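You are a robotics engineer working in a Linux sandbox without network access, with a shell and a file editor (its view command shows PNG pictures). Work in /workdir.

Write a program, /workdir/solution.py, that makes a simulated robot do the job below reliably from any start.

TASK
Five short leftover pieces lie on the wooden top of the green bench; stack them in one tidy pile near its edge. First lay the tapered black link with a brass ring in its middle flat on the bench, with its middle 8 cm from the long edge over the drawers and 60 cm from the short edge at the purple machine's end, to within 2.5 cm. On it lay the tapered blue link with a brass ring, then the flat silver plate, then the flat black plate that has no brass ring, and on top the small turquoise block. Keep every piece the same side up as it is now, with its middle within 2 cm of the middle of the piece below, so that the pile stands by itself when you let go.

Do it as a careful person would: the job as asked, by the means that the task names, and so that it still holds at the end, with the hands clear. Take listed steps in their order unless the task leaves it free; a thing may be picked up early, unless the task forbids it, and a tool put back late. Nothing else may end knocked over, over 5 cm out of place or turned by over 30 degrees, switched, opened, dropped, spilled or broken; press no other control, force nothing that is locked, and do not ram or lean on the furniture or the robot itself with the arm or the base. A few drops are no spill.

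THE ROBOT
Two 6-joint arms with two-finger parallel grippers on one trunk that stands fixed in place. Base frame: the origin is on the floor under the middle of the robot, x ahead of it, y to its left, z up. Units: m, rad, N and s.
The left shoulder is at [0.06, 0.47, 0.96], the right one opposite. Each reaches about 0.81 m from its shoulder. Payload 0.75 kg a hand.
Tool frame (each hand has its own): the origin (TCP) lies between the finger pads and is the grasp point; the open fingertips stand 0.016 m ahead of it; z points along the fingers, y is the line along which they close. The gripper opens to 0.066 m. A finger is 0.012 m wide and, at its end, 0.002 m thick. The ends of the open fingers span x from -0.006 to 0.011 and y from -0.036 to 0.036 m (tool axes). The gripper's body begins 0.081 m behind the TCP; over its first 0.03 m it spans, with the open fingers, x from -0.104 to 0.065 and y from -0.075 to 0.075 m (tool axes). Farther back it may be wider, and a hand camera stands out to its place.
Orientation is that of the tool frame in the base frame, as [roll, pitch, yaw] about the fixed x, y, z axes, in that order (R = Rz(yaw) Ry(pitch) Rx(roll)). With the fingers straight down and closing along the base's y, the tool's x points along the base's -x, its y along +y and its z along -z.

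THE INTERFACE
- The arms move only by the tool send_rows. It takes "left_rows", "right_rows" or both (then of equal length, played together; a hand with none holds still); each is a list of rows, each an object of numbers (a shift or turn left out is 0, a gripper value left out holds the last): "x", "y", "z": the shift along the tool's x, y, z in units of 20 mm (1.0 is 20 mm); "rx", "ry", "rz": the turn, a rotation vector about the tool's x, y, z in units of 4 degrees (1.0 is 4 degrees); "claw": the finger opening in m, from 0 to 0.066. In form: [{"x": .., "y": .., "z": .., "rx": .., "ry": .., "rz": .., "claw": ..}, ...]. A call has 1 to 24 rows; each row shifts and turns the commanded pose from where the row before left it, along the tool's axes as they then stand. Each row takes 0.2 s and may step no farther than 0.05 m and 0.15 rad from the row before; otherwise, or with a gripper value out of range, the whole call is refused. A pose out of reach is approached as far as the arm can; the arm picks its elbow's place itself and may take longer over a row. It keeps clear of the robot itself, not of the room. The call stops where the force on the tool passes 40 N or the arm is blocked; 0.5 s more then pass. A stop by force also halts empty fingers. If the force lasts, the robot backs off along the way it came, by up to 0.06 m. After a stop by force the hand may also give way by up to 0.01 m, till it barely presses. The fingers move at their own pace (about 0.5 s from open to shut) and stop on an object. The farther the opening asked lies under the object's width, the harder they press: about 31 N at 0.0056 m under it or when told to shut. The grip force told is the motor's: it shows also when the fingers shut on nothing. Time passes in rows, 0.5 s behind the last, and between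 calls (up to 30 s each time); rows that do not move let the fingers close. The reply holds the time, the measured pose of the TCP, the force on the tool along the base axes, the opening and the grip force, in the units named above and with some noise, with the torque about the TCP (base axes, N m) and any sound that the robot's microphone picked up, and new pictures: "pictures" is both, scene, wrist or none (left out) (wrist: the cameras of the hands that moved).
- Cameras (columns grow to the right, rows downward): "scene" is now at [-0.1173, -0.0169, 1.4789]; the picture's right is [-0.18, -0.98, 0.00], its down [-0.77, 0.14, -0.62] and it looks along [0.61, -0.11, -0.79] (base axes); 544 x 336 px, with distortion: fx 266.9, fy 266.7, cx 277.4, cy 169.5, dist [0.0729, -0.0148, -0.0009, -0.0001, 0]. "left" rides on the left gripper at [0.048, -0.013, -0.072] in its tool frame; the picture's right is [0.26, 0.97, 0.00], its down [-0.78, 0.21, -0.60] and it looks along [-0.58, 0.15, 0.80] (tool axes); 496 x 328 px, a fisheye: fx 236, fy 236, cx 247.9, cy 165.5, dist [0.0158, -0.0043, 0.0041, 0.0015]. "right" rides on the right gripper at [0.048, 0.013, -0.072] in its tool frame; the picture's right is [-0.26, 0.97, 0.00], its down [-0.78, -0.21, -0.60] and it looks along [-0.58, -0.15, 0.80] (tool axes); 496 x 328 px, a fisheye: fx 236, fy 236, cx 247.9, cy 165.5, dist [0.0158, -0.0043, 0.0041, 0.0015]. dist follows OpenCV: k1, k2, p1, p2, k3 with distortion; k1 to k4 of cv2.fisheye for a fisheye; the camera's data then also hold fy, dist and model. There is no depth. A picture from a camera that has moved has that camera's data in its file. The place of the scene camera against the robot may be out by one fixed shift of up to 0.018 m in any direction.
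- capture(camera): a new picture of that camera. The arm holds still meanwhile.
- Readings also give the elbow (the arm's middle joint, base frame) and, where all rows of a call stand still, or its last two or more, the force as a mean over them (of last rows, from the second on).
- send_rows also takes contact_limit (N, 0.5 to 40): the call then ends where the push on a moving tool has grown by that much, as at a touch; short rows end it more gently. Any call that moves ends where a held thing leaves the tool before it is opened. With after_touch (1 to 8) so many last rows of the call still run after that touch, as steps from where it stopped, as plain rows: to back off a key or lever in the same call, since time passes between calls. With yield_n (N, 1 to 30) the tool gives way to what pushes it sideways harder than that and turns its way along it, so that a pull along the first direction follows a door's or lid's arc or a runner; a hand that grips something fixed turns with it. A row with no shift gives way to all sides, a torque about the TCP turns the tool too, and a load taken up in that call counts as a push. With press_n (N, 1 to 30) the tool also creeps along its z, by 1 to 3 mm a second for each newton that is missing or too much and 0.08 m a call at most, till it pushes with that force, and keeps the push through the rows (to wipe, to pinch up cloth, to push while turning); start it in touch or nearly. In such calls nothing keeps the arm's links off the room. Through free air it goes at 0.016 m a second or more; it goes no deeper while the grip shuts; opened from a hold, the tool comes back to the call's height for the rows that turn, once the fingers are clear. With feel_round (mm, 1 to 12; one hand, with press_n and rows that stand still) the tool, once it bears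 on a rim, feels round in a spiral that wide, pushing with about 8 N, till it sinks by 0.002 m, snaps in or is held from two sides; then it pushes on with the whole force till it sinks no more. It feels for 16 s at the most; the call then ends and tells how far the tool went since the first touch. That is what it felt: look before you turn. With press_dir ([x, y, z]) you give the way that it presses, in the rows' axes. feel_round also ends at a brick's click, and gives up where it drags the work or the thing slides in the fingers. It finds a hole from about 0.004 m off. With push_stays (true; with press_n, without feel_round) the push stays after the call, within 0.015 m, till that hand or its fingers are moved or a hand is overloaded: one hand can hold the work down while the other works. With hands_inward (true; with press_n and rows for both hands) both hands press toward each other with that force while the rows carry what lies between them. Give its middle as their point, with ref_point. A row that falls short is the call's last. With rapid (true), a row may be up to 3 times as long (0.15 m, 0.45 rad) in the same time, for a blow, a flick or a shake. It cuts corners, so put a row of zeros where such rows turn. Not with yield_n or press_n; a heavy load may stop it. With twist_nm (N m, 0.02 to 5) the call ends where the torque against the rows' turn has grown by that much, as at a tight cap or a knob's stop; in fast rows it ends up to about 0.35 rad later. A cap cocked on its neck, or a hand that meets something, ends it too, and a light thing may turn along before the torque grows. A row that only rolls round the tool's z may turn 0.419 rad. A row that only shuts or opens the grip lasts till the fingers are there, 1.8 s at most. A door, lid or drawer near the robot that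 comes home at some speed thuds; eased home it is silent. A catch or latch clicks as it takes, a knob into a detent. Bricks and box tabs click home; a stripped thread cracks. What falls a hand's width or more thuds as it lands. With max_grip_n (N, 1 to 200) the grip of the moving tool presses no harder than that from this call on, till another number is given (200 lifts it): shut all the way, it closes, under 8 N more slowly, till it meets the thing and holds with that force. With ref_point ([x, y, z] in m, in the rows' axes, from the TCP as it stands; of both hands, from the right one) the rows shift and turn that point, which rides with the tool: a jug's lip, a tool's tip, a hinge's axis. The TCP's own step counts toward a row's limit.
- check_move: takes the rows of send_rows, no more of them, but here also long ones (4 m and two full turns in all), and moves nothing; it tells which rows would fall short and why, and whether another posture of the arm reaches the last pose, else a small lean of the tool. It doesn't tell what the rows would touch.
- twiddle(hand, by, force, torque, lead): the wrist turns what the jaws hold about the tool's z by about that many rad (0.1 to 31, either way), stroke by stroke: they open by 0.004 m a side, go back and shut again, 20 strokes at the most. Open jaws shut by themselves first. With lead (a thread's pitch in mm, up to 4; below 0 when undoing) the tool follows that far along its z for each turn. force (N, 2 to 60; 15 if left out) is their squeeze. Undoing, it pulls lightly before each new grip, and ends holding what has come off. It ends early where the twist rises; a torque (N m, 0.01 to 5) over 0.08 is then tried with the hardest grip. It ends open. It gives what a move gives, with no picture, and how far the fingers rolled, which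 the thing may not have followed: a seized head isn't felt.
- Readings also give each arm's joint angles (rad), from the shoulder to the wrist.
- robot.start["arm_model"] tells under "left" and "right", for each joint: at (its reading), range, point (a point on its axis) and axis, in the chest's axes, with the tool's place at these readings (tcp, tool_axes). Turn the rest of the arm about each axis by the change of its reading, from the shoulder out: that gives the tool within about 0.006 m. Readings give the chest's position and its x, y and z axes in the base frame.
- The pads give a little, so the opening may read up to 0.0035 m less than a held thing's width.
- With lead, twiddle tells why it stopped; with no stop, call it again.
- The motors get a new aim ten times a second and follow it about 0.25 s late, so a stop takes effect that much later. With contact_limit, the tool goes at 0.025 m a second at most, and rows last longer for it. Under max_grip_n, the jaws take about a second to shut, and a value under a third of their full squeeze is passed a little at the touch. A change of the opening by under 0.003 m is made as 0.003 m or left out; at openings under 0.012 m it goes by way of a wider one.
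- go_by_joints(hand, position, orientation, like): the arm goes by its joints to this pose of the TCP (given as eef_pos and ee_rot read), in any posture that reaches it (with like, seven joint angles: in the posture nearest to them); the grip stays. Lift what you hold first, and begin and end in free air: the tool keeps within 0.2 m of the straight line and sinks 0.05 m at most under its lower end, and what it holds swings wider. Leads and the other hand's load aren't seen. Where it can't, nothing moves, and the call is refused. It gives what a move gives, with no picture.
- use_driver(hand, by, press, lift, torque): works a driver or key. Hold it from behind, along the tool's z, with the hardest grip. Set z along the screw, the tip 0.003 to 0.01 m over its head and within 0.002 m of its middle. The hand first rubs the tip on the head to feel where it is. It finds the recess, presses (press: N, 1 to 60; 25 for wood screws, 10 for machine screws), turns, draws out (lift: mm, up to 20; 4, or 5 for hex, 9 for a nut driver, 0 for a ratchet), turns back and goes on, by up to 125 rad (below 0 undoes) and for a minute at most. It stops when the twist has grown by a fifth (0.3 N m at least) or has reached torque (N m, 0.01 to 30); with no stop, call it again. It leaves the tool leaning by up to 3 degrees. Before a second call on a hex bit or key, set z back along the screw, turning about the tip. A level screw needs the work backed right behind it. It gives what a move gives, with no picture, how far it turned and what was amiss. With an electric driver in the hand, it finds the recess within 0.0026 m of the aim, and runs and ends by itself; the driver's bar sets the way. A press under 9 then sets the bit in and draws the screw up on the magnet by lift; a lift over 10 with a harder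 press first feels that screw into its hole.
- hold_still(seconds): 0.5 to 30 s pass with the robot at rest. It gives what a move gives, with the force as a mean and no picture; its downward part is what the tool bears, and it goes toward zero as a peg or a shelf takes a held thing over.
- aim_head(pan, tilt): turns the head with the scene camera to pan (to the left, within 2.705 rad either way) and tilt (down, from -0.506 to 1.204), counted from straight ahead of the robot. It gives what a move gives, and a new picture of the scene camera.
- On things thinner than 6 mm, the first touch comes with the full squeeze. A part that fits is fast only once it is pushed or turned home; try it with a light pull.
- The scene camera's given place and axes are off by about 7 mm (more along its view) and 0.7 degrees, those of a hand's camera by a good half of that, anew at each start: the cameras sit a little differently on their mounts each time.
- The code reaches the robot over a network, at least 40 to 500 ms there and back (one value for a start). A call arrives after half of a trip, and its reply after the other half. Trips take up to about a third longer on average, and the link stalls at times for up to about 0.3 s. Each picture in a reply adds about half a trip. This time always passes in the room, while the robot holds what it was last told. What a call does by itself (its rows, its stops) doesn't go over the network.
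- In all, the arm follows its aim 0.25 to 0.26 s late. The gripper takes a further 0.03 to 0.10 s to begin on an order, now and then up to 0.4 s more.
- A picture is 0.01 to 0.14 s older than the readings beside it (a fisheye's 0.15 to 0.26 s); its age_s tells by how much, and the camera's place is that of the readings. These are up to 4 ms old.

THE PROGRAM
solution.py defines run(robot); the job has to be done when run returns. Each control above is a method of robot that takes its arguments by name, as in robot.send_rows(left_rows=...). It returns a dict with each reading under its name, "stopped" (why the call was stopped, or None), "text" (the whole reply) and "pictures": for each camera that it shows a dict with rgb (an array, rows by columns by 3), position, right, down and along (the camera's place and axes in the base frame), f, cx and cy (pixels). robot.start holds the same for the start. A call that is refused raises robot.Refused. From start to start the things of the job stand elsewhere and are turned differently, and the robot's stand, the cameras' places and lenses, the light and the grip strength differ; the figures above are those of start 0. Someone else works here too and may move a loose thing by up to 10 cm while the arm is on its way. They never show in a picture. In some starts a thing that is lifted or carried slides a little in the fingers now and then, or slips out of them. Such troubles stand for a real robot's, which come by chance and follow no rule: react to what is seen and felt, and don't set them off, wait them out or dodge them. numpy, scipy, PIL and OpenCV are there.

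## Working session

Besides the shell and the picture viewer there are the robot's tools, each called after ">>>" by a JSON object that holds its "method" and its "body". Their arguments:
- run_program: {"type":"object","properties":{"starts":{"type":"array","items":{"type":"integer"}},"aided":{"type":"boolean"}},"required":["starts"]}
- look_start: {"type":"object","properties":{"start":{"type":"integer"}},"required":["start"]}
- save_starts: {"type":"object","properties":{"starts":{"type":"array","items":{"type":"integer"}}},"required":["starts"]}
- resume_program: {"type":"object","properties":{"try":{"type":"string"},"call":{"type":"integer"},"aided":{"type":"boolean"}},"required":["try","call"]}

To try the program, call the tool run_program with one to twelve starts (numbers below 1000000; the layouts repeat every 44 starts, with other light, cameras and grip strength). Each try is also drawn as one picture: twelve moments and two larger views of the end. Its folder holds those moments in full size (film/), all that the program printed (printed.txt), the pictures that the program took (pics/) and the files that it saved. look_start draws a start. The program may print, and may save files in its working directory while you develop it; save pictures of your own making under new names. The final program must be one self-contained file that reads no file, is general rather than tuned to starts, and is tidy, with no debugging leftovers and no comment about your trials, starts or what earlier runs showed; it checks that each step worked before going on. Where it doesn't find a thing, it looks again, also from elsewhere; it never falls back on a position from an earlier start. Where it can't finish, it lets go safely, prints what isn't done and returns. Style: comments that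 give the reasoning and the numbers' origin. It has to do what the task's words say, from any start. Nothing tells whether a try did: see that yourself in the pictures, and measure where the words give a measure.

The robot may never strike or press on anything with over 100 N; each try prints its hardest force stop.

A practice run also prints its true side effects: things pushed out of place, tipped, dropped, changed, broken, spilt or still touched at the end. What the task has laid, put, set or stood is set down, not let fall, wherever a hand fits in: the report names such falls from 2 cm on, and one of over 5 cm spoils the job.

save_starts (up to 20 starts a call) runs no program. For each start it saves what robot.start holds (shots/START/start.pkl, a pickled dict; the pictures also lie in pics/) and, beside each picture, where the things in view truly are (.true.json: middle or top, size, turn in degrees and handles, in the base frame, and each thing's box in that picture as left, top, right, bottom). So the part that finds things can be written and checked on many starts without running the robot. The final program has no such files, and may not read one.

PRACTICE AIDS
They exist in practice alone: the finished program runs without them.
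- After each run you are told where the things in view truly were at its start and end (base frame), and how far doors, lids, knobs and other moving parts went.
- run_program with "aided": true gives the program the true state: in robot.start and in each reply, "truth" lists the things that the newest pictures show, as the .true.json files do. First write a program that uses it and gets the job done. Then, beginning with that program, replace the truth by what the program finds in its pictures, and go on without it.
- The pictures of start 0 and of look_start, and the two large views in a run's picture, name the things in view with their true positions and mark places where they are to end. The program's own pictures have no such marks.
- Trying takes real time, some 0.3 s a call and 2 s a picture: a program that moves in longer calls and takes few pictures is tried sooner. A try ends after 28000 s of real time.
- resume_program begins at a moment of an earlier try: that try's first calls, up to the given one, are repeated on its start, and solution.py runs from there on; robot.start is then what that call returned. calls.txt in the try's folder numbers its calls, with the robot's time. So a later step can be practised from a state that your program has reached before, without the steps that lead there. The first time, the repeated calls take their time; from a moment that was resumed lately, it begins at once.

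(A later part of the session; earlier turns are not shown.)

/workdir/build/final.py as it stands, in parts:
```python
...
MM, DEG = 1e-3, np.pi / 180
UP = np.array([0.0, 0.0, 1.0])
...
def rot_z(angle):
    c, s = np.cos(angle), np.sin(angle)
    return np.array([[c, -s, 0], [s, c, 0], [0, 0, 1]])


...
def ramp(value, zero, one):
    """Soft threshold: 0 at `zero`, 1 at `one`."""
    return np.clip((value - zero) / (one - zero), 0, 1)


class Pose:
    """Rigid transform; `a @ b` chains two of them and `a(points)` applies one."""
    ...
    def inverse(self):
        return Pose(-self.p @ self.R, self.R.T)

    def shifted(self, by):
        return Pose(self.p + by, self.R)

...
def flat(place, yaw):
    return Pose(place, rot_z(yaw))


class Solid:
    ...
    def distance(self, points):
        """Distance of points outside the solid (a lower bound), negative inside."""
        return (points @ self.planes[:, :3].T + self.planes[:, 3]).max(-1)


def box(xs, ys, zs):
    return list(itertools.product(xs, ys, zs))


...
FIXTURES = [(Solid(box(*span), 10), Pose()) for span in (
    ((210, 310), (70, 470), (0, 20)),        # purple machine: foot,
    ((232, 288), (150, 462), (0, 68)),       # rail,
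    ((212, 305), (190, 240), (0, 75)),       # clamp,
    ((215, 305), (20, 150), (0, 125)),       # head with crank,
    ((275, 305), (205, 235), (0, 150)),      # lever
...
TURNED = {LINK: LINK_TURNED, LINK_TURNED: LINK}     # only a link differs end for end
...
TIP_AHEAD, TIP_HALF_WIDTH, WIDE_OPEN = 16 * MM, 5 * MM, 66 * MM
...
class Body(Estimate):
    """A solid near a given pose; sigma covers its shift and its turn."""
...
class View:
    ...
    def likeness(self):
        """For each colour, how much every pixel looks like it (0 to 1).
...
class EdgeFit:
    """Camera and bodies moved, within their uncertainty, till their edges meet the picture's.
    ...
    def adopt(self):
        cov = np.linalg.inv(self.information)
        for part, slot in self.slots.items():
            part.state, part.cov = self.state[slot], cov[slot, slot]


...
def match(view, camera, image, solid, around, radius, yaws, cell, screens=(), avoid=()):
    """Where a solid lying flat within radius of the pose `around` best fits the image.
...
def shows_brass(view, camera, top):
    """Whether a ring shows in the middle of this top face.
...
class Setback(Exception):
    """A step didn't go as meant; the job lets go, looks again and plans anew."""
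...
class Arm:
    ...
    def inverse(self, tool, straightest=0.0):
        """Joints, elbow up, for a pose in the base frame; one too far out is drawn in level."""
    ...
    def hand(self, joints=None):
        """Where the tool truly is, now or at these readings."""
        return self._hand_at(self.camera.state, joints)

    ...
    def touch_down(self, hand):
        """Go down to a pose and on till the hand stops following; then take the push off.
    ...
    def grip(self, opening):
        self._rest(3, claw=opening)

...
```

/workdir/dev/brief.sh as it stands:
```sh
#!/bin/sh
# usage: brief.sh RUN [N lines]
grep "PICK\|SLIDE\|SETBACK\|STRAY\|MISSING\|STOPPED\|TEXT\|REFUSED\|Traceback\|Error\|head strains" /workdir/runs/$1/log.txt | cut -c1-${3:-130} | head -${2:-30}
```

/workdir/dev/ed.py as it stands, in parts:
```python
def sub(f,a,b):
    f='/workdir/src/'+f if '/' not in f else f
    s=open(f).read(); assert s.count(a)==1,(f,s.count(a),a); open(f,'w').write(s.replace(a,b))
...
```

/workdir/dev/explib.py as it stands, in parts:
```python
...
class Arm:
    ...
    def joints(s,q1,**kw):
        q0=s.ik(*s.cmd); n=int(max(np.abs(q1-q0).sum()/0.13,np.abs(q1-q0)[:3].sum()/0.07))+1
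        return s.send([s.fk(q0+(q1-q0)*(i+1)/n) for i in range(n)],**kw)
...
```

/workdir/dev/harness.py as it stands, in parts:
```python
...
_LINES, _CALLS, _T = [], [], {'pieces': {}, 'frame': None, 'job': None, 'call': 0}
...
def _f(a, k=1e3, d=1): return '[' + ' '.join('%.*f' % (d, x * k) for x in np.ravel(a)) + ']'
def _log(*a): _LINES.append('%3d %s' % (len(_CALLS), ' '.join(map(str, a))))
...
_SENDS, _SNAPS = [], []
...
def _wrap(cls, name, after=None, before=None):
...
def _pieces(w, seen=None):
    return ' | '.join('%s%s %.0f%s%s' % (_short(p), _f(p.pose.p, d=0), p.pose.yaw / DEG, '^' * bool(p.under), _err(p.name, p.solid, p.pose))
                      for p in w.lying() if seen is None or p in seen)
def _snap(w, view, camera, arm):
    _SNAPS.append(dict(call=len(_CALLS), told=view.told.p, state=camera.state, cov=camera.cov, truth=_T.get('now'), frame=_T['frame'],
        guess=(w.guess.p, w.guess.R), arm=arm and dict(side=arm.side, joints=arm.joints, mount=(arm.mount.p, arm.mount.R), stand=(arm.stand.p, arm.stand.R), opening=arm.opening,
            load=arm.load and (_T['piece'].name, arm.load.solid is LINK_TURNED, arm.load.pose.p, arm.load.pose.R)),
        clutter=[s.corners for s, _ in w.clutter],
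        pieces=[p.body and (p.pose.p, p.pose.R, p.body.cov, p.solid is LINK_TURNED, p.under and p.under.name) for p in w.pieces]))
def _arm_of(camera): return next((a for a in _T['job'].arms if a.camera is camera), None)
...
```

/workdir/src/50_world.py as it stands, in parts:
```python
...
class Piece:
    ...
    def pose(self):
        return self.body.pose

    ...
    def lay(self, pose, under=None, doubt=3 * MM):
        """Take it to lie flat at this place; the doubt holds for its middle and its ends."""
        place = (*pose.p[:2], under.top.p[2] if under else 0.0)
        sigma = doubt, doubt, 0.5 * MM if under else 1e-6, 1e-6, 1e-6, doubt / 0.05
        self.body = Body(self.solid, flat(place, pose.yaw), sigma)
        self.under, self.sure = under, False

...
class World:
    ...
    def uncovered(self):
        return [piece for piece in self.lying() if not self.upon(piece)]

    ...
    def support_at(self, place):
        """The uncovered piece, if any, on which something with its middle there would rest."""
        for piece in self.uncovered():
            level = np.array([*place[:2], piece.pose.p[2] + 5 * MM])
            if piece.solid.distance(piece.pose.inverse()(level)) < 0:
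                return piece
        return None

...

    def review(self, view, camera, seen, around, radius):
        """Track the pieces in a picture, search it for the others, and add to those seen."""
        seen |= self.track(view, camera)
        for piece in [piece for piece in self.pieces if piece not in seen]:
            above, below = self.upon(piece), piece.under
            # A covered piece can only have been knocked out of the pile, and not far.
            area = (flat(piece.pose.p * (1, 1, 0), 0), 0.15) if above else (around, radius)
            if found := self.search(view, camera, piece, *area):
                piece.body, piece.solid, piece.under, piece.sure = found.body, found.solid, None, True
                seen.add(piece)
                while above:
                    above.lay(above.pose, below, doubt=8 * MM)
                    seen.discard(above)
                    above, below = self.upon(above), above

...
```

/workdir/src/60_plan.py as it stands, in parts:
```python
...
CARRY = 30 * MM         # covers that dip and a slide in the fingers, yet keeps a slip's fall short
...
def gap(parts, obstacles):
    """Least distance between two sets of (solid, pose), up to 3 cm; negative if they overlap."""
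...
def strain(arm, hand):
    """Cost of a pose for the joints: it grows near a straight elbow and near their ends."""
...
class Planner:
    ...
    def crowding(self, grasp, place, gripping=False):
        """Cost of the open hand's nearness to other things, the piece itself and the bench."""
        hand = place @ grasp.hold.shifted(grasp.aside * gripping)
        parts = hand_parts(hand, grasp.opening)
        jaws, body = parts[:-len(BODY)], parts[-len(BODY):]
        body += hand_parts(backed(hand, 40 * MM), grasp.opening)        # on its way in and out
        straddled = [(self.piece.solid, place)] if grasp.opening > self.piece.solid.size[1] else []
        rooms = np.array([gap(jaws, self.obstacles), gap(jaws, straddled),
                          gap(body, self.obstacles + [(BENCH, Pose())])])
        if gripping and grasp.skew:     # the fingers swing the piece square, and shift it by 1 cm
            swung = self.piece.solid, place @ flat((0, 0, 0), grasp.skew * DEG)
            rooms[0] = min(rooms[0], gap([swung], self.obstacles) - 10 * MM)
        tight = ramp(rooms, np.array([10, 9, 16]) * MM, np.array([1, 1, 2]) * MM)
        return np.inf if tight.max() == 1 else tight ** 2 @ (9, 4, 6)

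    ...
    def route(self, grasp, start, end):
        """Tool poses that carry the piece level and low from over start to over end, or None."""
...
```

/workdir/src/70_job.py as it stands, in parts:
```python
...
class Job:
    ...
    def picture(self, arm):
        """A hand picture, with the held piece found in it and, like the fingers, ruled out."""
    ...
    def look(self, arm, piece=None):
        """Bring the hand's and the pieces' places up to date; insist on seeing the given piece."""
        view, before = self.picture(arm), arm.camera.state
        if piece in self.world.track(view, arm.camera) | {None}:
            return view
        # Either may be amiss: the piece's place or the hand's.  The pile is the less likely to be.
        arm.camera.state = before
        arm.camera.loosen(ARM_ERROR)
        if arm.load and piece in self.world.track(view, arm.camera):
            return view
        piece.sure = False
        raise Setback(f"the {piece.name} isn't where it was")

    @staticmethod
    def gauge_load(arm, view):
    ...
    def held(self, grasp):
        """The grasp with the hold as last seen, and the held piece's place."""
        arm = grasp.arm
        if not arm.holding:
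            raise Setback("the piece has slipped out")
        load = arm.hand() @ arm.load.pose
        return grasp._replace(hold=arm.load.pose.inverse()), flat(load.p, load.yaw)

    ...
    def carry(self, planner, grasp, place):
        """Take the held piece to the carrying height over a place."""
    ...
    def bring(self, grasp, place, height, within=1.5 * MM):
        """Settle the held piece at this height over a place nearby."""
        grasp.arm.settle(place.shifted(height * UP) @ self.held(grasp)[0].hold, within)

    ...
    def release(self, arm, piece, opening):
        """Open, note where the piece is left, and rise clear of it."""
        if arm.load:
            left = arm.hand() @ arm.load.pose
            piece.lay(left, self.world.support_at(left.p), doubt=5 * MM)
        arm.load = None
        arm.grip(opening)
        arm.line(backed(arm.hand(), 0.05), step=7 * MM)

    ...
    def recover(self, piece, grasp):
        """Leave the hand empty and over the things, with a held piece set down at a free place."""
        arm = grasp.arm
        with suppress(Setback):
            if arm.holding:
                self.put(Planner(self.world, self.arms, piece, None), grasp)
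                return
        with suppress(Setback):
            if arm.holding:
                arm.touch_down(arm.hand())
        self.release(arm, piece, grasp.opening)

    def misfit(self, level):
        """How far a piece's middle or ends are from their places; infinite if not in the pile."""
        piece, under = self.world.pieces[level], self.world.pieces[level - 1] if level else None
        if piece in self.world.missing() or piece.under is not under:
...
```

View /workdir/pics/a.png

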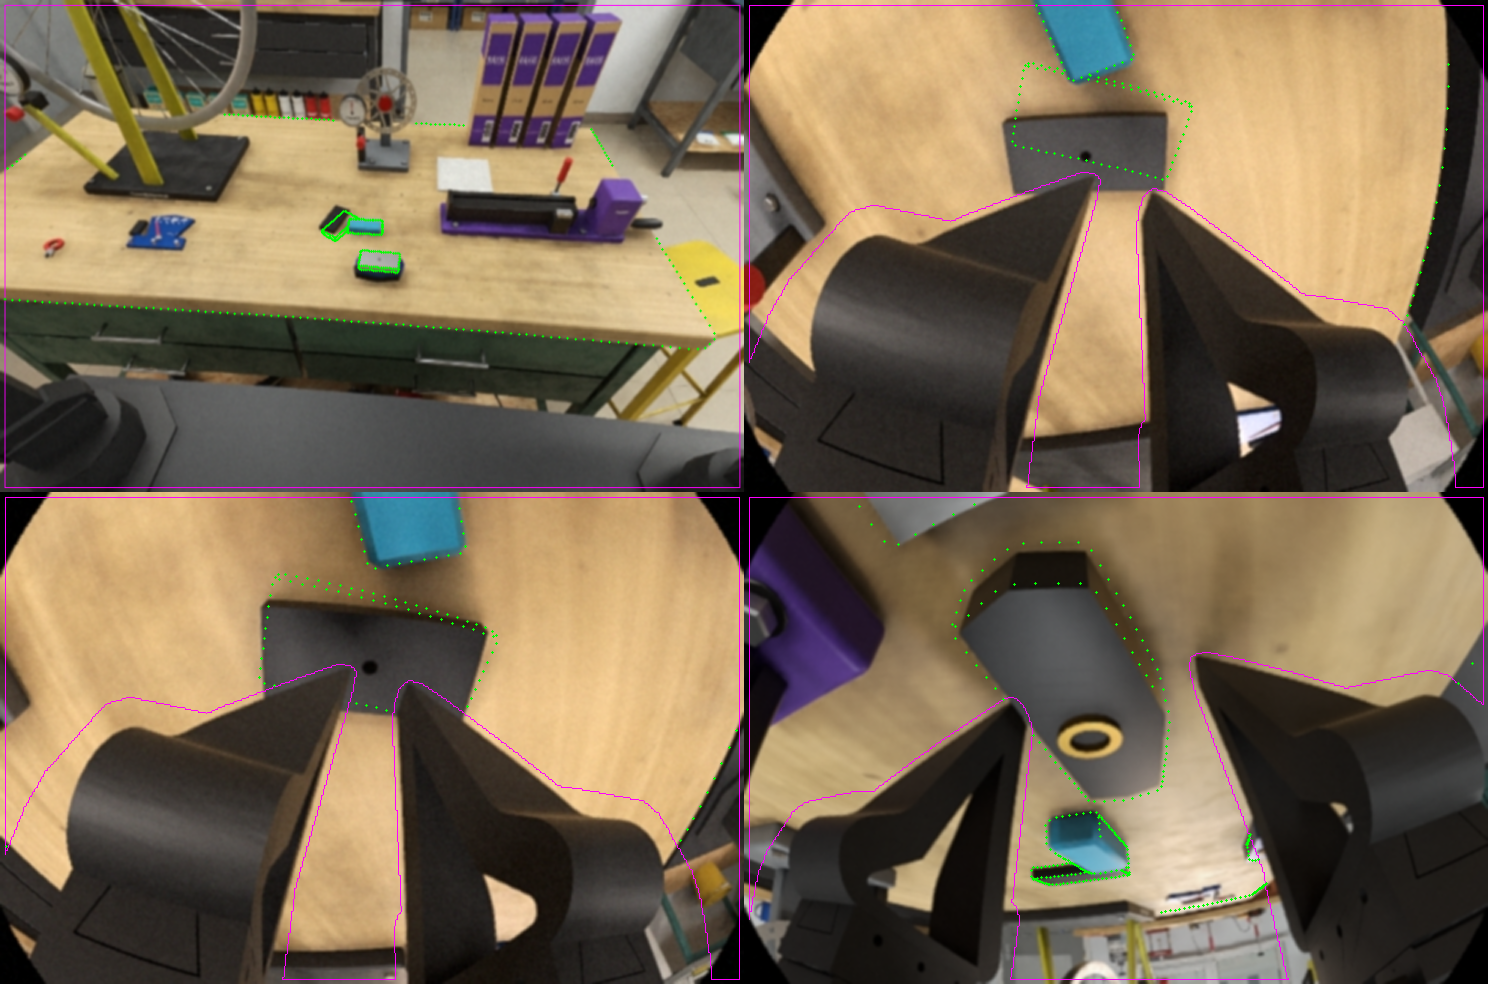

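```bash
cd /workdir && export PYTHONPATH=$PYTHONPATH:dev && cp -r src dev/src_013 && cat dev/snap.py dev/ed.py && python3 - <<'E'
from ed import *
sub('src/50_world.py','''    def review(self, view, camera, seen, around, radius):''','''    def find_fallen(self, view, camera, piece):
        """Look from close by for a piece that may have landed on another or propped against it."""
        # Its apparent size tells its height.
        best = max((match(view, camera.pose, view.likeness[piece.colour], piece.solid,
                          flat((*piece.pose.p[:2], height), 0), 0.08, np.arange(0, 180, 10) * DEG,
                          2 * MM, FIXTURES) for height in np.arange(0, 60, 8) * MM),
                   key=lambda found: found.contrast * found.shown)
        eye, fits = Body(None, camera.pose), {}
        for solid in {piece.solid, TURNED.get(piece.solid, piece.solid)}:
            for roll, pitch in box((-25, 0, 25), (-30, -12, 0, 12, 30), [0]):
                body = Body(solid, best.pose, [10 * MM] * 3 + [20 * DEG] * 3)
                start = np.r_[0, 0, 0, best.pose.R @ (roll, pitch, 0) * DEG]
                fits[body] = EdgeFit(view, eye, [body], (15, 10, 6, 4, 3, 2, 1.5), {body: start})
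        body = max(fits, key=lambda body: fits[body].merit)
        fits[body].adopt()
        top = body.pose @ Pose(UP * body.solid.size[2])
        if best.contrast < 0.4 or fits[body].support[body] < 0.6 \\
                or shows_brass(view, camera.pose, top) != (body.solid in TURNED):
            return
        piece.solid, piece.body = body.solid, None
        under = self.support_at(body.pose.p)
        piece.lay(body.pose, under)
        # Propped on the thinnest piece, the longest one is tilted by 6 degrees.
        if body.pose.R[2, 2] < np.cos(5 * DEG) or abs(piece.pose.p[2] - body.pose.p[2]) > 6 * MM:
            piece.body, piece.under = Body(body.solid, body.pose, [3 * MM] * 3 + [3 * DEG] * 3), None
        piece.sure = True

    def review(self, view, camera, seen, around, radius):'''.replace("for roll, pitch in box((-25, 0, 25), (-30, -12, 0, 12, 30), [0])","for tilt in box((-25, 0, 25), (-30, -12, 0, 12, 30), [0])").replace("best.pose.R @ (roll, pitch, 0) * DEG","best.pose.R @ tilt * DEG"))
sub('src/70_job.py','''        piece.sure = False
        raise Setback(f"the {piece.name} isn't where it was")''','''        piece.sure = False
        if not arm.load:
            self.world.find_fallen(view, arm.camera, piece)
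        raise Setback(f"the {piece.name} isn't where it was")''')
sub('src/70_job.py','''            piece.lay(left, self.world.support_at(left.p), doubt=5 * MM)
''','''            # One that has slipped out lies up to 3 cm from where the hand has stopped.
            piece.lay(left, self.world.support_at(left.p), (5 if arm.holding else 25) * MM)
''')
sub('src/70_job.py','''                arm.touch_down(arm.hand())
        self.release(arm, piece, grasp.opening)
''','''                arm.touch_down(arm.hand())
        carried = arm.load is not None
        self.release(arm, piece, WIDE_OPEN if carried and not arm.holding else grasp.opening)
        if carried:
            self.world.find_fallen(self.picture(arm), arm.camera, piece)
''')
sub('src/60_plan.py','''        tight = ramp(rooms''','''        if min(pose(solid.corners)[:, 2].min() for solid, pose in jaws) < 0:    # at a tilted piece
            return np.inf
        tight = ramp(rooms''')
E
cat >> dev/harness.py <<'E'
def _fallen_before(w, view, camera, piece):
    _snap(w, view, camera, _arm_of(camera)); _SNAPS[-1]['fallen'] = piece.name; _T['scores'] = []
_wrap(World, 'find_fallen', lambda r, w, view, camera, piece: _log('FALLEN', piece.name, 'sure' * piece.sure, 'sc', ' '.join(_T['scores']), 'tilt', _f(piece.pose.R[2, :2], 1 / DEG), _pieces(w, [piece])), _fallen_before)
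E
cat > dev/drops.py <<'E'
_put = Job.put
def _put_with_drop(job, planner, grasp):
    piece, arm, w = planner.piece, grasp.arm, job.world
    done = _T.setdefault('dropped', set())
    if piece not in done and planner.goal:
        done.add(piece)
        rng = np.random.default_rng(int(abs(arm.joints.sum()) * 1e6))
        job.look(arm)
        g, start = job.held(grasp)
        for _ in range(300):
            other = w.uncovered()[rng.integers(len(w.uncovered()))]
            if other.under and rng.random() < 0.7: continue
            place = flat(other.top.p + rot_z(rng.uniform(0, 7)) @ (rng.uniform(.015, .08), 0, 0), start.yaw + rng.uniform(-.8, .8))
            level = Pose(place.p - 5 * MM * UP, place.R)
            d = other.solid.distance(other.pose.inverse()(level.p))
            if d < -4 * MM or place.p[0] < .07 or gap([(piece.solid, level)], [(other.solid, other.pose)]) > -3 * MM: continue
            if not np.isfinite(strain(arm, place @ g.hold)) or not planner.route(g, start.shifted(-CARRY * UP), place): continue
            job.carry(planner, grasp, place)
            job.bring(grasp, place, CARRY, 4 * MM)
            _log('INJECTED drop of', piece.name, 'on', other.name, _f(place.p), 'outside by %.0f' % (d * 1e3))
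            arm.grip(WIDE_OPEN); arm.opening = 0.0
            raise Setback('injected slip')
    return _put(job, planner, grasp)
Job.put = _put_with_drop
E
cat > build.sh <<'E'
#!/bin/sh
cd /workdir && cat src/[0-9]*.py > build/final.py && cp build/final.py solution.py
if [ "$1" = dev ]; then cat dev/harness.py >> solution.py; [ -n "$2" ] && cat dev/$2.py >> solution.py; fi
exit 0
E
sed -i 's/PICK\\|SLIDE/PICK\\|INJECTED\\|FALLEN\\|SLIDE/' dev/brief.sh; ./build.sh dev drops; python3 -c "import solution"
```

```text
import pickle,glob,json; from dbg import *
np.set_printoptions(precision=1,suppress=True,linewidth=200)
class Fake: start=pickle.load(open('/workdir/shots/0/start.pkl','rb'))
_P={}
def picture(run,told):
    if run not in _P: _P[run]=[(f,json.load(open(f))) for f in sorted(glob.glob(f'/workdir/runs/{run}/pics/*.json')) if 'true' not in f]
    return _P[run]
def snaps(run):
    S=pickle.load(open(f'/workdir/runs/{run}/log.pkl','rb'))[1]; P=picture(run,None); i=0; last=None
    for s in S:
        if not (last and last['call']==s['call'] and np.allclose(last['told'],s['told'],atol=1e-7)):
            ks=[k for k in list(range(i+1,len(P)))+list(range(i,-1,-1)) if np.abs(np.array(P[k][1]['position'])-s['told']).max()<1e-6]
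            i=ks[0]
        s['file'],s['json']=P[i]; last=s
    return S
def restore(s):
    j=dict(s['json']); j['rgb']=cv2.imread(s['file'][:-4]+'png')[...,::-1].copy(); v=View(j)
    w=World(None); w.guess=Pose(*s['guess']); w.told=v.told; names={p.name:p for p in w.pieces}
    for p,r in zip(w.pieces,s['pieces']):
        if r:
            p.solid=LINK_TURNED if r[3] else p.solid; p.body=Body(p.solid,Pose(r[0],r[1])); p.body.cov=r[2]; p.under=names.get(r[4]); p.sure=True
    w.clutter=[(Solid(c*1e3,8),Pose()) for c in s.get('clutter',[])]
    arm=None; cam=w.head
    if s['arm']:
        a=s['arm']; arm=Arm(Fake,a['side']); arm.joints=a['joints']; arm.mount=Pose(*a['mount']); arm.stand=Pose(*a['stand']); arm.opening=a['opening']; cam=arm.camera
        v.cover(fingers(arm.opening),arm.mount)
        if a['load']:
            n,t,p,R=a['load']; arm.load=Body(LINK_TURNED if t else names[n].solid,Pose(p,R)); arm.name=n; v.cover([(arm.load.solid,arm.load.pose)],arm.mount)
    cam.state,cam.cov=s['state'],s['cov']
    return w,v,cam,arm
KIND={'black link':'rocker link','blue link':'rocker link','silver plate':'brake adapter','black plate':'brake adapter','turquoise block':'hose block'}
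def err(s,name,solid,pose):
    c=[np.array(t['centre'])-s['frame'] for t in s['truth'] or [] if t['name']==KIND[name]]
    if not c: return None
    mid=pose((0,0,solid.size[2]/2)); d=min((mid-t for t in c),key=np.linalg.norm)
    return d*1e3 if np.linalg.norm(d)<.1 else None
if __name__=='__main__':
    ims=[]
    for a in sys.argv[1:]:
        run,c=a.split(':'); s=[s for s in snaps(run) if s['call']==int(c)][0]; w,v,cam,arm=restore(s); p0=cam.pose
        seen=w.track(v,cam); print(a,[p.name for p in seen],cam.pose.minus(p0)*[1e3,1e3,1e3,57,57,57])
        th=[(p.solid,p.pose) for p in w.lying()]
        ims.append(drawfit(v,cam.pose,[(p.solid,p.pose) for p in seen]+[(BENCH,Pose())],1.6,FIXTURES+th))
    while len(ims)%2: ims.append(ims[0]*0)
    cv2.imwrite('pics/a.png',np.vstack([np.hstack(ims[i:i+2]) for i in range(0,len(ims),2)])[...,::-1])
def sub(f,a,b):
    f='/workdir/src/'+f if '/' not in f else f
    s=open(f).read(); assert s.count(a)==1,(f,s.count(a),a); open(f,'w').write(s.replace(a,b))
def cut(f,a,z,b):
    """replace from the start of a up to the start of z"""
    f='/workdir/src/'+f if '/' not in f else f
    s=open(f).read(); assert s.count(a)==1,(f,s.count(a),a); i=s.index(a); j=s.index(z,i+1) if z else len(s); open(f,'w').write(s[:i]+b+s[j:])
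```

```bash
cd /workdir && export PYTHONPATH=$PYTHONPATH:dev && python3 - <<'E'
from ed import *
sub('src/70_job.py','''WIDE_OPEN if carried and not arm.holding else grasp.opening)''','''grasp.opening)''')
E
./build.sh dev drops; python3 -c "import solution"
```

```text
(no output)
```

>>> {"method": "run_program", "body": {"starts": [44,45,47,60], "aided": true}}

```text
start 44: the program ran to its end; ended at 978 s after 472 calls; force stops 0; side effects: hose block was dropped, not set down; picture: runs/014_start44/film.png
truly, at the start (base frame, m): rocker link middle [0.523, -0.029, 0.908], turned 90.0 degrees; wheel bench middle [0.694, 0.2, 0.45], turned -90.0 degrees; rocker link middle [0.531, 0.23, 0.908], turned 90.0 degrees; brake adapter middle [0.428, -0.197, 0.905], turned 90.0 degrees; brake adapter middle [0.499, 0.4, 0.905], turned -180.0 degrees; hose block middle [0.553, 0.083, 0.91], turned 90.0 degrees; spoke threader crank middle [0.6, -0.553, 0.944], turned to 0.0 degrees (shut 0.0, open 360.0); thread rolling die middle [0.615, -0.454, 0.962], turned to 0.0 degrees (shut 0.0, open 360.0); spoke clamp jaw middle [0.572, -0.38, 0.965], slid to 0.0 (shut 0.0, open 0.034); spoke clamp lever middle [0.64, -0.38, 1.002], turned to 0.0 degrees (shut 0.0, open 60.0)
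truly, at the end (base frame, m): rocker link middle [0.432, 0.003, 0.908], turned 90.0 degrees; wheel bench middle [0.694, 0.2, 0.45], turned -90.0 degrees; rocker link middle [0.431, 0.0, 0.924], turned 89.0 degrees; brake adapter middle [0.432, 0.002, 0.937], turned 89.0 degrees; brake adapter middle [0.431, 0.006, 0.947], turned -91.0 degrees; hose block middle [0.447, -0.134, 0.915], turned -110.0 degrees; red spoke key middle [0.45, 0.7, 0.904], turned -70.0 degrees; spoke tension meter middle [0.45, 0.597, 0.91], turned -90.0 degrees; rim feeler middle [0.638, 0.78, 1.09], slid to 0.0 (shut 0.0, open 0.02); spoke threader crank middle [0.6, -0.553, 0.944], turned to 0.0 degrees (shut 0.0, open 360.0)
truly, parts that move: spoke threader crank turns from 0 (shut) to 360 (open) degrees: 0 at the start, 0 to 0 on the way, 0 at the end; thread rolling die turns from 0 (shut) to 360 (open) degrees: 0 at the start, 0 to 0 on the way, 0 at the end; spoke clamp jaw slides from 0 (shut) to 34 (open) mm: 0 at the start, 0 to 0 on the way, 0 at the end; spoke clamp lever turns from 0 (shut) to 60 (open) degrees: 0 at the start, 0 to 0 on the way, 0 at the end; rim feeler slides from 0 (shut) to 20 (open) mm: 0 at the start, 0 to 0 on the way, 0 at the end; rotor feeler slides from 0 (shut) to 20 (open) mm: 0 at the start, 0 to 0 on the way, 0 at the end; rotor on the gauge turns from 0 (shut) to 360 (open) degrees: 0 at the start, 0 to 0 on the way, 0 at the end; wheel bench upper right drawer slides from 0 (shut) to 380 (open) mm: 0 at the start, 0 to 0 on the way, 0 at the end
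Setback: injected slip
Setback: stopped in row 6 (left hand): the held thing left the tool; the commanded pose is now the measured one
Setback: injected slip
Setback: stopped in row 6 (right hand): the held thing left the tool; the commanded pose is now the measured one
Setback: the silver plate isn't where it was
Setback: the silver plate isn't where it was
Setback: stopped in row 13 (right hand): the held thing left the tool; the commanded pose is now the measured one
Setback: stopped in row 5 (left hand): the held thing left the tool; the commanded pose is now the measured one
Setback: stopped in row 1 (left hand): the held thing left the tool; the commanded pose is now the measured one
Setback: injected slip
Setback: the turquoise block isn't where it was
Stopped: there is no way to bring the turquoise block to the pile
Not in the pile: turquoise block

start 45: the program ran to its end; ended at 1394 s after 600 calls; force stops 2, the hardest at 40 N; side effects: brake adapter tipped; picture: runs/014_start45/film.png
truly, at the start (base frame, m): rocker link middle [0.313, -0.097, 0.908], turned 90.0 degrees; wheel bench middle [0.644, 0.2, 0.45], turned -90.0 degrees; rocker link middle [0.34, 0.185, 0.908], turned 90.0 degrees; brake adapter middle [0.483, -0.25, 0.905], turned 90.0 degrees; brake adapter middle [0.56, 0.288, 0.905], turned -180.0 degrees; hose block middle [0.605, 0.116, 0.91], turned 90.0 degrees; spoke clamp jaw middle [0.522, -0.38, 0.965], slid to 0.0 (shut 0.0, open 0.034); spoke clamp lever middle [0.59, -0.38, 1.002], turned to 0.0 degrees (shut 0.0, open 60.0)
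truly, at the end (base frame, m): rocker link middle [0.387, 0.004, 0.908], turned 89.0 degrees; wheel bench middle [0.644, 0.2, 0.45], turned -90.0 degrees; rocker link middle [0.388, 0.002, 0.924], turned 89.0 degrees; brake adapter middle [0.388, -0.006, 0.937], turned 100.0 degrees; brake adapter middle [0.389, -0.006, 0.947], turned 100.0 degrees; hose block middle [0.39, -0.004, 0.962], turned 100.0 degrees; red spoke key middle [0.4, 0.7, 0.904], turned -70.0 degrees; spoke tension meter middle [0.46, 0.5, 0.91], turned -90.0 degrees; spoke threader crank middle [0.55, -0.553, 0.944], turned to 0.0 degrees (shut 0.0, open 360.0); thread rolling die middle [0.565, -0.454, 0.962], turned to 0.0 degrees (shut 0.0, open 360.0)
truly, parts that move: spoke clamp jaw slides from 0 (shut) to 34 (open) mm: 0 at the start, 0 to 0 on the way, 0 at the end; spoke clamp lever turns from 0 (shut) to 60 (open) degrees: 0 at the start, 0 to 0 on the way, 0 at the end; spoke threader crank turns from 0 (shut) to 360 (open) degrees: 0 at the start, 0 to 0 on the way, 0 at the end; thread rolling die turns from 0 (shut) to 360 (open) degrees: 0 at the start, 0 to 0 on the way, 0 at the end; rim feeler slides from 0 (shut) to 20 (open) mm: 0 at the start, 0 to 0 on the way, 0 at the end; wheel bench upper right drawer slides from 0 (shut) to 380 (open) mm: 0 at the start, 0 to 0 on the way, 0 at the end; rotor feeler slides from 0 (shut) to 20 (open) mm: 0 at the start, 0 to 0 on the way, 0 at the end; wheel bench lower right drawer slides from 0 (shut) to 380 (open) mm: 0 at the start, 0 to 0 on the way, 0 at the end
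Setback: injected slip
Setback: injected slip
Setback: injected slip
Setback: injected slip
Setback: the black plate isn't where it was
Setback: the black plate isn't where it was
Setback: injected slip
Setback: the turquoise block isn't where it was
Setback: the turquoise block isn't where it was
Setback: the turquoise block isn't where it was
Setback: the turquoise block isn't where it was
Setback: the turquoise block isn't where it was
Setback: the turquoise block isn't where it was
The pile stands.

start 47: the program crashed; ended at 954 s after 409 calls; force stops 0; side effects: hose block was dropped, not set down; picture: runs/014_start47/film.png
truly, at the start (base frame, m): rocker link middle [0.376, 0.011, 0.908], turned 90.0 degrees; wheel bench middle [0.594, 0.25, 0.45], turned -90.0 degrees; rocker link middle [0.412, 0.194, 0.908], turned 90.0 degrees; brake adapter middle [0.279, -0.225, 0.905], turned 90.0 degrees; brake adapter middle [0.378, 0.374, 0.905], turned -180.0 degrees; hose block middle [0.521, 0.062, 0.91], turned 90.0 degrees; spoke clamp jaw middle [0.472, -0.33, 0.965], slid to 0.0 (shut 0.0, open 0.034); gauge needle middle [0.672, 0.145, 1.07], turned to 135.0 degrees (shut 0.0, open 270.0); spoke clamp lever middle [0.54, -0.33, 1.002], turned to 0.0 degrees (shut 0.0, open 60.0); rotor feeler middle [0.664, 0.125, 0.995], slid to 0.0 (shut 0.0, open 0.02); wheel bench upper right drawer middle [0.491, -0.114, 0.714], slid to 0.0 (shut 0.0, open 0.38); rag middle [0.68, -0.147, 0.903], its own corners [[0.749, -0.216, 0.906], [0.751, -0.079, 0.905], [0.613, -0.076, 0.903], [0.61, -0.215, 0.904]], 100% lying open
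truly, at the end (base frame, m): rocker link middle [0.331, 0.048, 0.908], turned 89.0 degrees; wheel bench middle [0.594, 0.25, 0.45], turned -90.0 degrees; rocker link middle [0.332, 0.046, 0.924], turned 88.0 degrees; brake adapter middle [0.33, 0.045, 0.937], turned 91.0 degrees; brake adapter middle [0.331, 0.045, 0.947], turned -89.0 degrees; hose block middle [0.413, 0.047, 0.91], turned 104.0 degrees; red spoke key middle [0.35, 0.75, 0.904], turned -70.0 degrees; rotor feeler middle [0.664, 0.125, 0.995], slid to 0.0 (shut 0.0, open 0.02); wheel bench upper right drawer middle [0.491, -0.114, 0.714], slid to 0.0 (shut 0.0, open 0.38); spoke tension meter middle [0.35, 0.594, 0.91], turned -90.0 degrees; rag middle [0.68, -0.147, 0.903], its own corners [[0.749, -0.216, 0.906], [0.751, -0.079, 0.905], [0.613, -0.076, 0.903], [0.61, -0.215, 0.904]], 100% lying open; rim feeler middle [0.538, 0.83, 1.09], slid to 0.0 (shut 0.0, open 0.02); rotor on the gauge middle [0.747, 0.067, 1.05], turned to 0.0 degrees (shut 0.0, open 360.0); wheel bench lower right drawer middle [0.491, -0.114, 0.574], slid to 0.0 (shut 0.0, open 0.38); spoke clamp lever middle [0.54, -0.33, 1.002], turned to 0.0 degrees (shut 0.0, open 60.0)
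truly, parts that move: spoke clamp jaw slides from 0 (shut) to 34 (open) mm: 0 at the start, 0 to 0 on the way, 0 at the end; gauge needle turns from 0 (shut) to 270 (open) degrees: 135 at the start, 135 to 135 on the way, 135 at the end; spoke clamp lever turns from 0 (shut) to 60 (open) degrees: 0 at the start, 0 to 0 on the way, 0 at the end; rotor feeler slides from 0 (shut) to 20 (open) mm: 0 at the start, 0 to 0 on the way, 0 at the end; wheel bench upper right drawer slides from 0 (shut) to 380 (open) mm: 0 at the start, 0 to 0 on the way, 0 at the end; rim feeler slides from 0 (shut) to 20 (open) mm: 0 at the start, 0 to 0 on the way, 0 at the end; thread rolling die turns from 0 (shut) to 360 (open) degrees: 0 at the start, 0 to 0 on the way, 0 at the end; spoke threader crank turns from 0 (shut) to 360 (open) degrees: 0 at the start, 0 to 0 on the way, 0 at the end
 hand is held up
Setback: injected slip
Setback: injected slip
solution.py:456: RuntimeWarning: invalid value encountered in divide
  score = cv2.filter2D(evidence, -1, inner / inner.sum() - outer / outer.sum(),
Traceback (most recent call last):
  File "solution.py", line 1663, in run
    try: _run(_Robot(robot))
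         ~~~~^^^^^^^^^^^^^^^
  File "solution.py", line 1554, in run
    if not job.step():
           ~~~~~~~~^^
  File "solution.py", line 1537, in step
    if piece in world.uncovered() and self.move(piece, goal):
                                      ~~~~~~~~~^^^^^^^^^^^^^
  File "solution.py", line 1490, in move
    grasp = self.pick(planner, grasp)
  File "solution.py", line 1606, in g
    try: r = f(*a, **k)
             ~^^^^^^^^^
  File "solution.py", line 1372, in pick
    self.look(arm, piece)
    ~~~~~~~~~^^^^^^^^^^^^
  File "solution.py", line 1323, in look
    self.world.find_fallen(view, arm.camera, piece)
    ~~~~~~~~~~~~~~~~~~~~~~^^^^^^^^^^^^^^^^^^^^^^^^^
  File "solution.py", line 1606, in g
    try: r = f(*a, **k)
             ~^^^^^^^^^
  File "solution.py", line 944, in find_fallen
    best = max((match(view, camera.pose, view.likeness[piece.colour], piece.solid,
  File "solution.py", line 944, in <genexpr>
    best = max((match(view, camera.pose, view.likeness[piece.colour], piece.solid,
                ~~~~~^^^^^^^^^^^^^^^^^^^^^^^^^^^^^^^^^^^^^^^^^^^^^^^^^^^^^^^^^^^^^
  File "solution.py", line 1641, in match
    r = _match(*a, **k); _T.setdefault('scores', []).append('%.0f/%.0f' % (r.contrast * 100, r.shown * 100)); return r
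                                                                           ^^^^^^^^^^
AttributeError: 'NoneType' object has no attribute 'contrast'

start 60: the program ran to its end; ended at 1039 s after 429 calls; force stops 0; side effects: none; picture: runs/014_start60/film.png
truly, at the start (base frame, m): rocker link middle [0.481, -0.009, 0.908], turned 90.0 degrees; wheel bench middle [0.644, 0.2, 0.45], turned -90.0 degrees; rocker link middle [0.36, 0.15, 0.908], turned 90.0 degrees; brake adapter middle [0.415, -0.115, 0.905], turned 90.0 degrees; brake adapter middle [0.431, 0.302, 0.905], turned -180.0 degrees; hose block middle [0.584, 0.198, 0.91], turned 90.0 degrees; spoke threader crank middle [0.55, -0.553, 0.944], turned to 0.0 degrees (shut 0.0, open 360.0); thread rolling die middle [0.564, -0.454, 0.962], turned to 0.0 degrees (shut 0.0, open 360.0); spoke clamp jaw middle [0.522, -0.38, 0.965], slid to 0.0 (shut 0.0, open 0.034); spoke clamp lever middle [0.59, -0.38, 1.002], turned to 0.0 degrees (shut 0.0, open 60.0); spoke tension meter middle [0.4, 0.581, 0.91], turned -90.0 degrees; gauge needle middle [0.722, 0.095, 1.07], turned to 135.0 degrees (shut 0.0, open 270.0)
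truly, at the end (base frame, m): rocker link middle [0.381, 0.002, 0.908], turned 91.0 degrees; wheel bench middle [0.644, 0.2, 0.45], turned -90.0 degrees; rocker link middle [0.439, 0.014, 0.918], turned 99.0 degrees; brake adapter middle [0.415, -0.115, 0.905], turned 90.0 degrees; brake adapter middle [0.431, 0.302, 0.905], turned -180.0 degrees; hose block middle [0.584, 0.198, 0.91], turned 90.0 degrees; red spoke key middle [0.4, 0.7, 0.904], turned -70.0 degrees; spoke tension meter middle [0.4, 0.581, 0.91], turned -90.0 degrees; rim feeler middle [0.588, 0.78, 1.09], slid to 0.0 (shut 0.0, open 0.02); spoke threader crank middle [0.55, -0.553, 0.944], turned to 0.0 degrees (shut 0.0, open 360.0); thread rolling die middle [0.564, -0.454, 0.962], turned to 0.0 degrees (shut 0.0, open 360.0)
truly, parts that move: spoke threader crank turns from 0 (shut) to 360 (open) degrees: 0 at the start, 0 to 0 on the way, 0 at the end; thread rolling die turns from 0 (shut) to 360 (open) degrees: 0 at the start, 0 to 0 on the way, 0 at the end; spoke clamp jaw slides from 0 (shut) to 34 (open) mm: 0 at the start, 0 to 0 on the way, 0 at the end; spoke clamp lever turns from 0 (shut) to 60 (open) degrees: 0 at the start, 0 to 0 on the way, 0 at the end; gauge needle turns from 0 (shut) to 270 (open) degrees: 135 at the start, 135 to 135 on the way, 135 at the end; rim feeler slides from 0 (shut) to 20 (open) mm: 0 at the start, 0 to 0 on the way, 0 at the end; rotor feeler slides from 0 (shut) to 20 (open) mm: 0 at the start, 0 to 0 on the way, 0 at the end; rotor on the gauge turns from 0 (shut) to 360 (open) degrees: 0 at the start, 0 to 0 on the way, 0 at the end
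Setback: injected slip
Setback: injected slip
Setback: the blue link isn't where it was
Setback: the blue link isn't where it was
Setback: the blue link isn't where it was
Setback: the blue link isn't where it was
Setback: the blue link isn't where it was
Setback: the blue link isn't where it was
Setback: the blue link isn't where it was
Setback: the blue link isn't where it was
Setback: the blue link isn't where it was
Setback: the blue link isn't where it was
Setback: the blue link isn't where it was
Setback: the blue link isn't where it was
Setback: the blue link isn't where it was
Setback: the blue link isn't where it was
Setback: the blue link isn't where it was
Setback: the blue link isn't where it was
Setback: the blue link isn't where it was
Setback: the blue link isn't where it was
Setback: the blue link isn't where it was
Setback: the blue link isn't where it was
Setback: the blue link isn't where it was
Setback: the blue link isn't where it was
Not in the pile: blue link, silver plate, black plate, turquoise block
```

```bash
cd /workdir && for s in 60 47; do echo "== $s"; dev/brief.sh 014_start$s 34 215 | grep -v TEXT; done
```

```text
== 60
 15 PICK black link right lean 30 skew 0 aside 0 q [0.70 0.99 0.70 0.43 1.13 2.16]
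 39 INJECTED drop of black link on silver plate [97.4 477.2 10.0] outside by -4
 43 FALLEN black link sure sc 78/100 80/100 74/100 68/100 62/100 55/100 50/100 44/100 tilt [0.9 1.5] blal[93 475 10] 70 err[-2.0 -1.3 0.1] -0.0
 51 PICK black link right lean 13 skew 0 aside 0 q [0.78 0.54 1.38 0.07 1.02 2.58]
 92 PICK blue link left lean 12 skew 0 aside 0 q [-0.73 0.45 1.53 -0.18 1.03 -2.20]
113 INJECTED drop of blue link on black link [98.1 615.1 16.0] outside by -0
117 FALLEN blue link  sc 54/75 52/70 49/67 46/63 42/60 39/57 35/55 0/16 tilt [0.0 0.0] blul[98 615 16] 101^ err[16.8 13.2 16.0] 10.4
124 PICK blue link left lean 22 skew 0 aside 4 q [-0.78 0.89 0.80 -0.26 1.20 -2.45]
131 FALLEN blue link  sc 53/100 49/100 45/100 42/100 38/100 33/100 30/100 37/73 tilt [0.0 0.0] blul[132 614 16] 100^ err[-7.2 0.1 6.0] -179.2 TILT90
131 SETBACK in pick the blue link isn't where it was
139 PICK blue link right lean 35 skew 0 aside 4 q [0.77 0.92 0.82 0.51 1.09 1.91]
145 FALLEN blue link  sc 54/100 51/100 47/100 42/100 38/100 35/100 31/100 27/100 tilt [0.0 0.0] blul[132 614 16] 100^ err[-7.0 0.0 6.0] -179.1 TILT90
145 SETBACK in pick the blue link isn't where it was
153 PICK blue link left lean -22 skew 0 aside 4 q [-0.78 0.89 0.80 -0.26 1.21 0.69]
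159 FALLEN blue link  sc 51/100 51/100 51/100 46/100 40/100 35/100 30/100 0/16 tilt [0.0 0.0] blul[132 614 16] 100^ err[-6.9 -0.1 6.0] -179.3 TILT90
159 SETBACK in pick the blue link isn't where it was
166 PICK blue link right lean -30 skew 0 aside 4 q [0.79 0.95 0.73 0.40 1.16 -1.13]
172 FALLEN blue link  sc 54/100 48/100 42/100 37/100 32/100 0/14 1/6 1/5 tilt [0.0 0.0] blul[132 614 16] 100^ err[-6.8 -0.1 6.0] -179.3 TILT90
172 SETBACK in pick the blue link isn't where it was
180 PICK blue link left lean -45 skew 0 aside 4 q [-0.69 0.72 1.25 -0.80 0.74 1.19]
185 FALLEN blue link  sc 48/100 46/100 47/100 43/100 36/100 32/100 1/8 1/4 tilt [0.0 0.0] blul[132 614 16] 100^ err[-6.7 -0.2 6.0] -179.3 TILT90
185 SETBACK in pick the blue link isn't where it was
192 PICK blue link left lean 22 skew 0 aside 4 q [-0.78 0.89 0.80 -0.26 1.21 -2.45]
199 FALLEN blue link  sc 53/100 49/100 45/100 41/100 37/100 33/100 39/77 37/72 tilt [0.0 0.0] blul[132 614 16] 100^ err[-6.5 -0.2 6.0] -179.3 TILT90
199 SETBACK in pick the blue link isn't where it was
207 PICK blue link right lean 35 skew 0 aside 4 q [0.77 0.92 0.82 0.51 1.08 1.92]
213 FALLEN blue link  sc 54/100 51/100 47/100 43/100 39/100 35/100 31/100 27/100 tilt [0.0 0.0] blul[132 614 16] 100^ err[-6.5 -0.2 6.0] -179.3 TILT90
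213 SETBACK in pick the blue link isn't where it was
222 PICK blue link left lean -22 skew 0 aside 4 q [-0.78 0.89 0.80 -0.26 1.21 0.69]
228 FALLEN blue link  sc 51/100 51/100 51/100 45/100 39/100 34/100 29/100 1/4 tilt [0.0 0.0] blul[133 614 16] 100^ err[-6.4 -0.2 6.0] -179.3 TILT90
228 SETBACK in pick the blue link isn't where it was
236 PICK blue link right lean -30 skew 0 aside 4 q [0.79 0.95 0.73 0.40 1.16 -1.13]
== 47
 17 PICK black link left lean 12 skew 0 aside 0 q [-0.91 0.83 0.92 -0.14 1.23 -2.44]
 39 INJECTED drop of black link on black plate [157.0 880.9 10.0] outside by 23
 43 FALLEN black link sure sc 72/95 70/92 66/91 63/90 51/100 47/100 56/84 58/80 tilt [0.7 6.3] blal[166 872 0] 42 err[0.8 -1.2 0.4] -0.0
 48 SLIDE[60.0 0.0 0.0] black link left lean -0 skew 0 aside 0 q [-0.41 0.45 1.49 0.09 1.35 -1.14]
 55 FALLEN black link sure sc 71/76 76/73 65/71 63/74 58/68 57/62 52/59 51/51 tilt [0.0 0.0] blal[166 872 0] 42 err[0.3 -1.0 -0.0] -0.2
 55 SETBACK in slide the black link isn't where it was
 62 SLIDE[60.0 0.0 0.0] black link left lean -0 skew 0 aside 0 q [-0.39 0.39 1.56 0.04 1.23 2.04]
 85 PICK black link left lean 0 skew 0 aside 0 q [-0.36 0.58 1.32 0.04 1.29 -1.07]
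120 PICK blue link left lean 0 skew 0 aside 0 q [-0.67 0.60 1.30 0.04 1.30 -2.21]
139 INJECTED drop of blue link on black link [101.3 595.9 16.0] outside by 3
143 FALLEN blue link  sc 82/87 82/84 81/80 78/76 75/72 69/69 64/66 58/63 tilt [0.0 0.0] blul[101 595 0] 72 err[19.8 -4.3 -0.0] -17.0
150 PICK blue link left lean 22 skew 0 aside 0 q [-0.78 0.92 0.80 -0.34 1.43 -1.65]
187 PICK silver plate right lean 22 skew 0 aside 0 q [0.66 0.08 2.06 0.42 0.80 1.98]
210 SETBACK in settle the right hand is held up
232 PICK silver plate right lean 22 skew 0 aside 0 q [0.81 0.87 0.89 0.34 1.14 2.27]
274 PICK black plate left lean 0 skew 0 aside 0 q [-0.29 0.25 1.81 0.04 1.14 -0.27]
291 INJECTED drop of black plate on silver plate [114.6 630.3 42.3] outside by 10
295 FALLEN black plate sure sc 87/100 85/100 79/100 73/100 67/100 61/100 55/100 49/100 tilt [0.0 0.0] blap[149 595 0] 17 err[4.0 -2.3 -0.0] 0.0
301 PICK black plate left lean 0 skew 0 aside 0 q [-0.90 0.95 0.69 0.04 1.55 -1.18]
339 PICK turquoise block left lean 35 skew 0 aside 0 q [-0.56 0.98 0.75 -0.53 1.18 -1.95]
359 INJECTED drop of turquoise block on black plate [98.5 603.1 52.5] outside by -0
363 FALLEN turquoise block sure sc 94/64 93/63 97/57 95/55 93/54 89/53 87/50 81/49 tilt [7.7 -3.8] turb[147 619 -6] 105 err[0.4 -4.2 -6.2] 2.5
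369 SLIDE[12.5 -21.7 0.0] turquoise block left lean 5 skew 0 aside 0 q [-0.88 0.77 0.98 0.06 1.34 -2.70]
393 PICK turquoise block right lean -35 skew 0 aside 0 q [0.79 0.99 0.72 0.61 1.17 -1.21]
409 Traceback (most recent call last):
AttributeError: 'NoneType' object has no attribute 'contrast'
```

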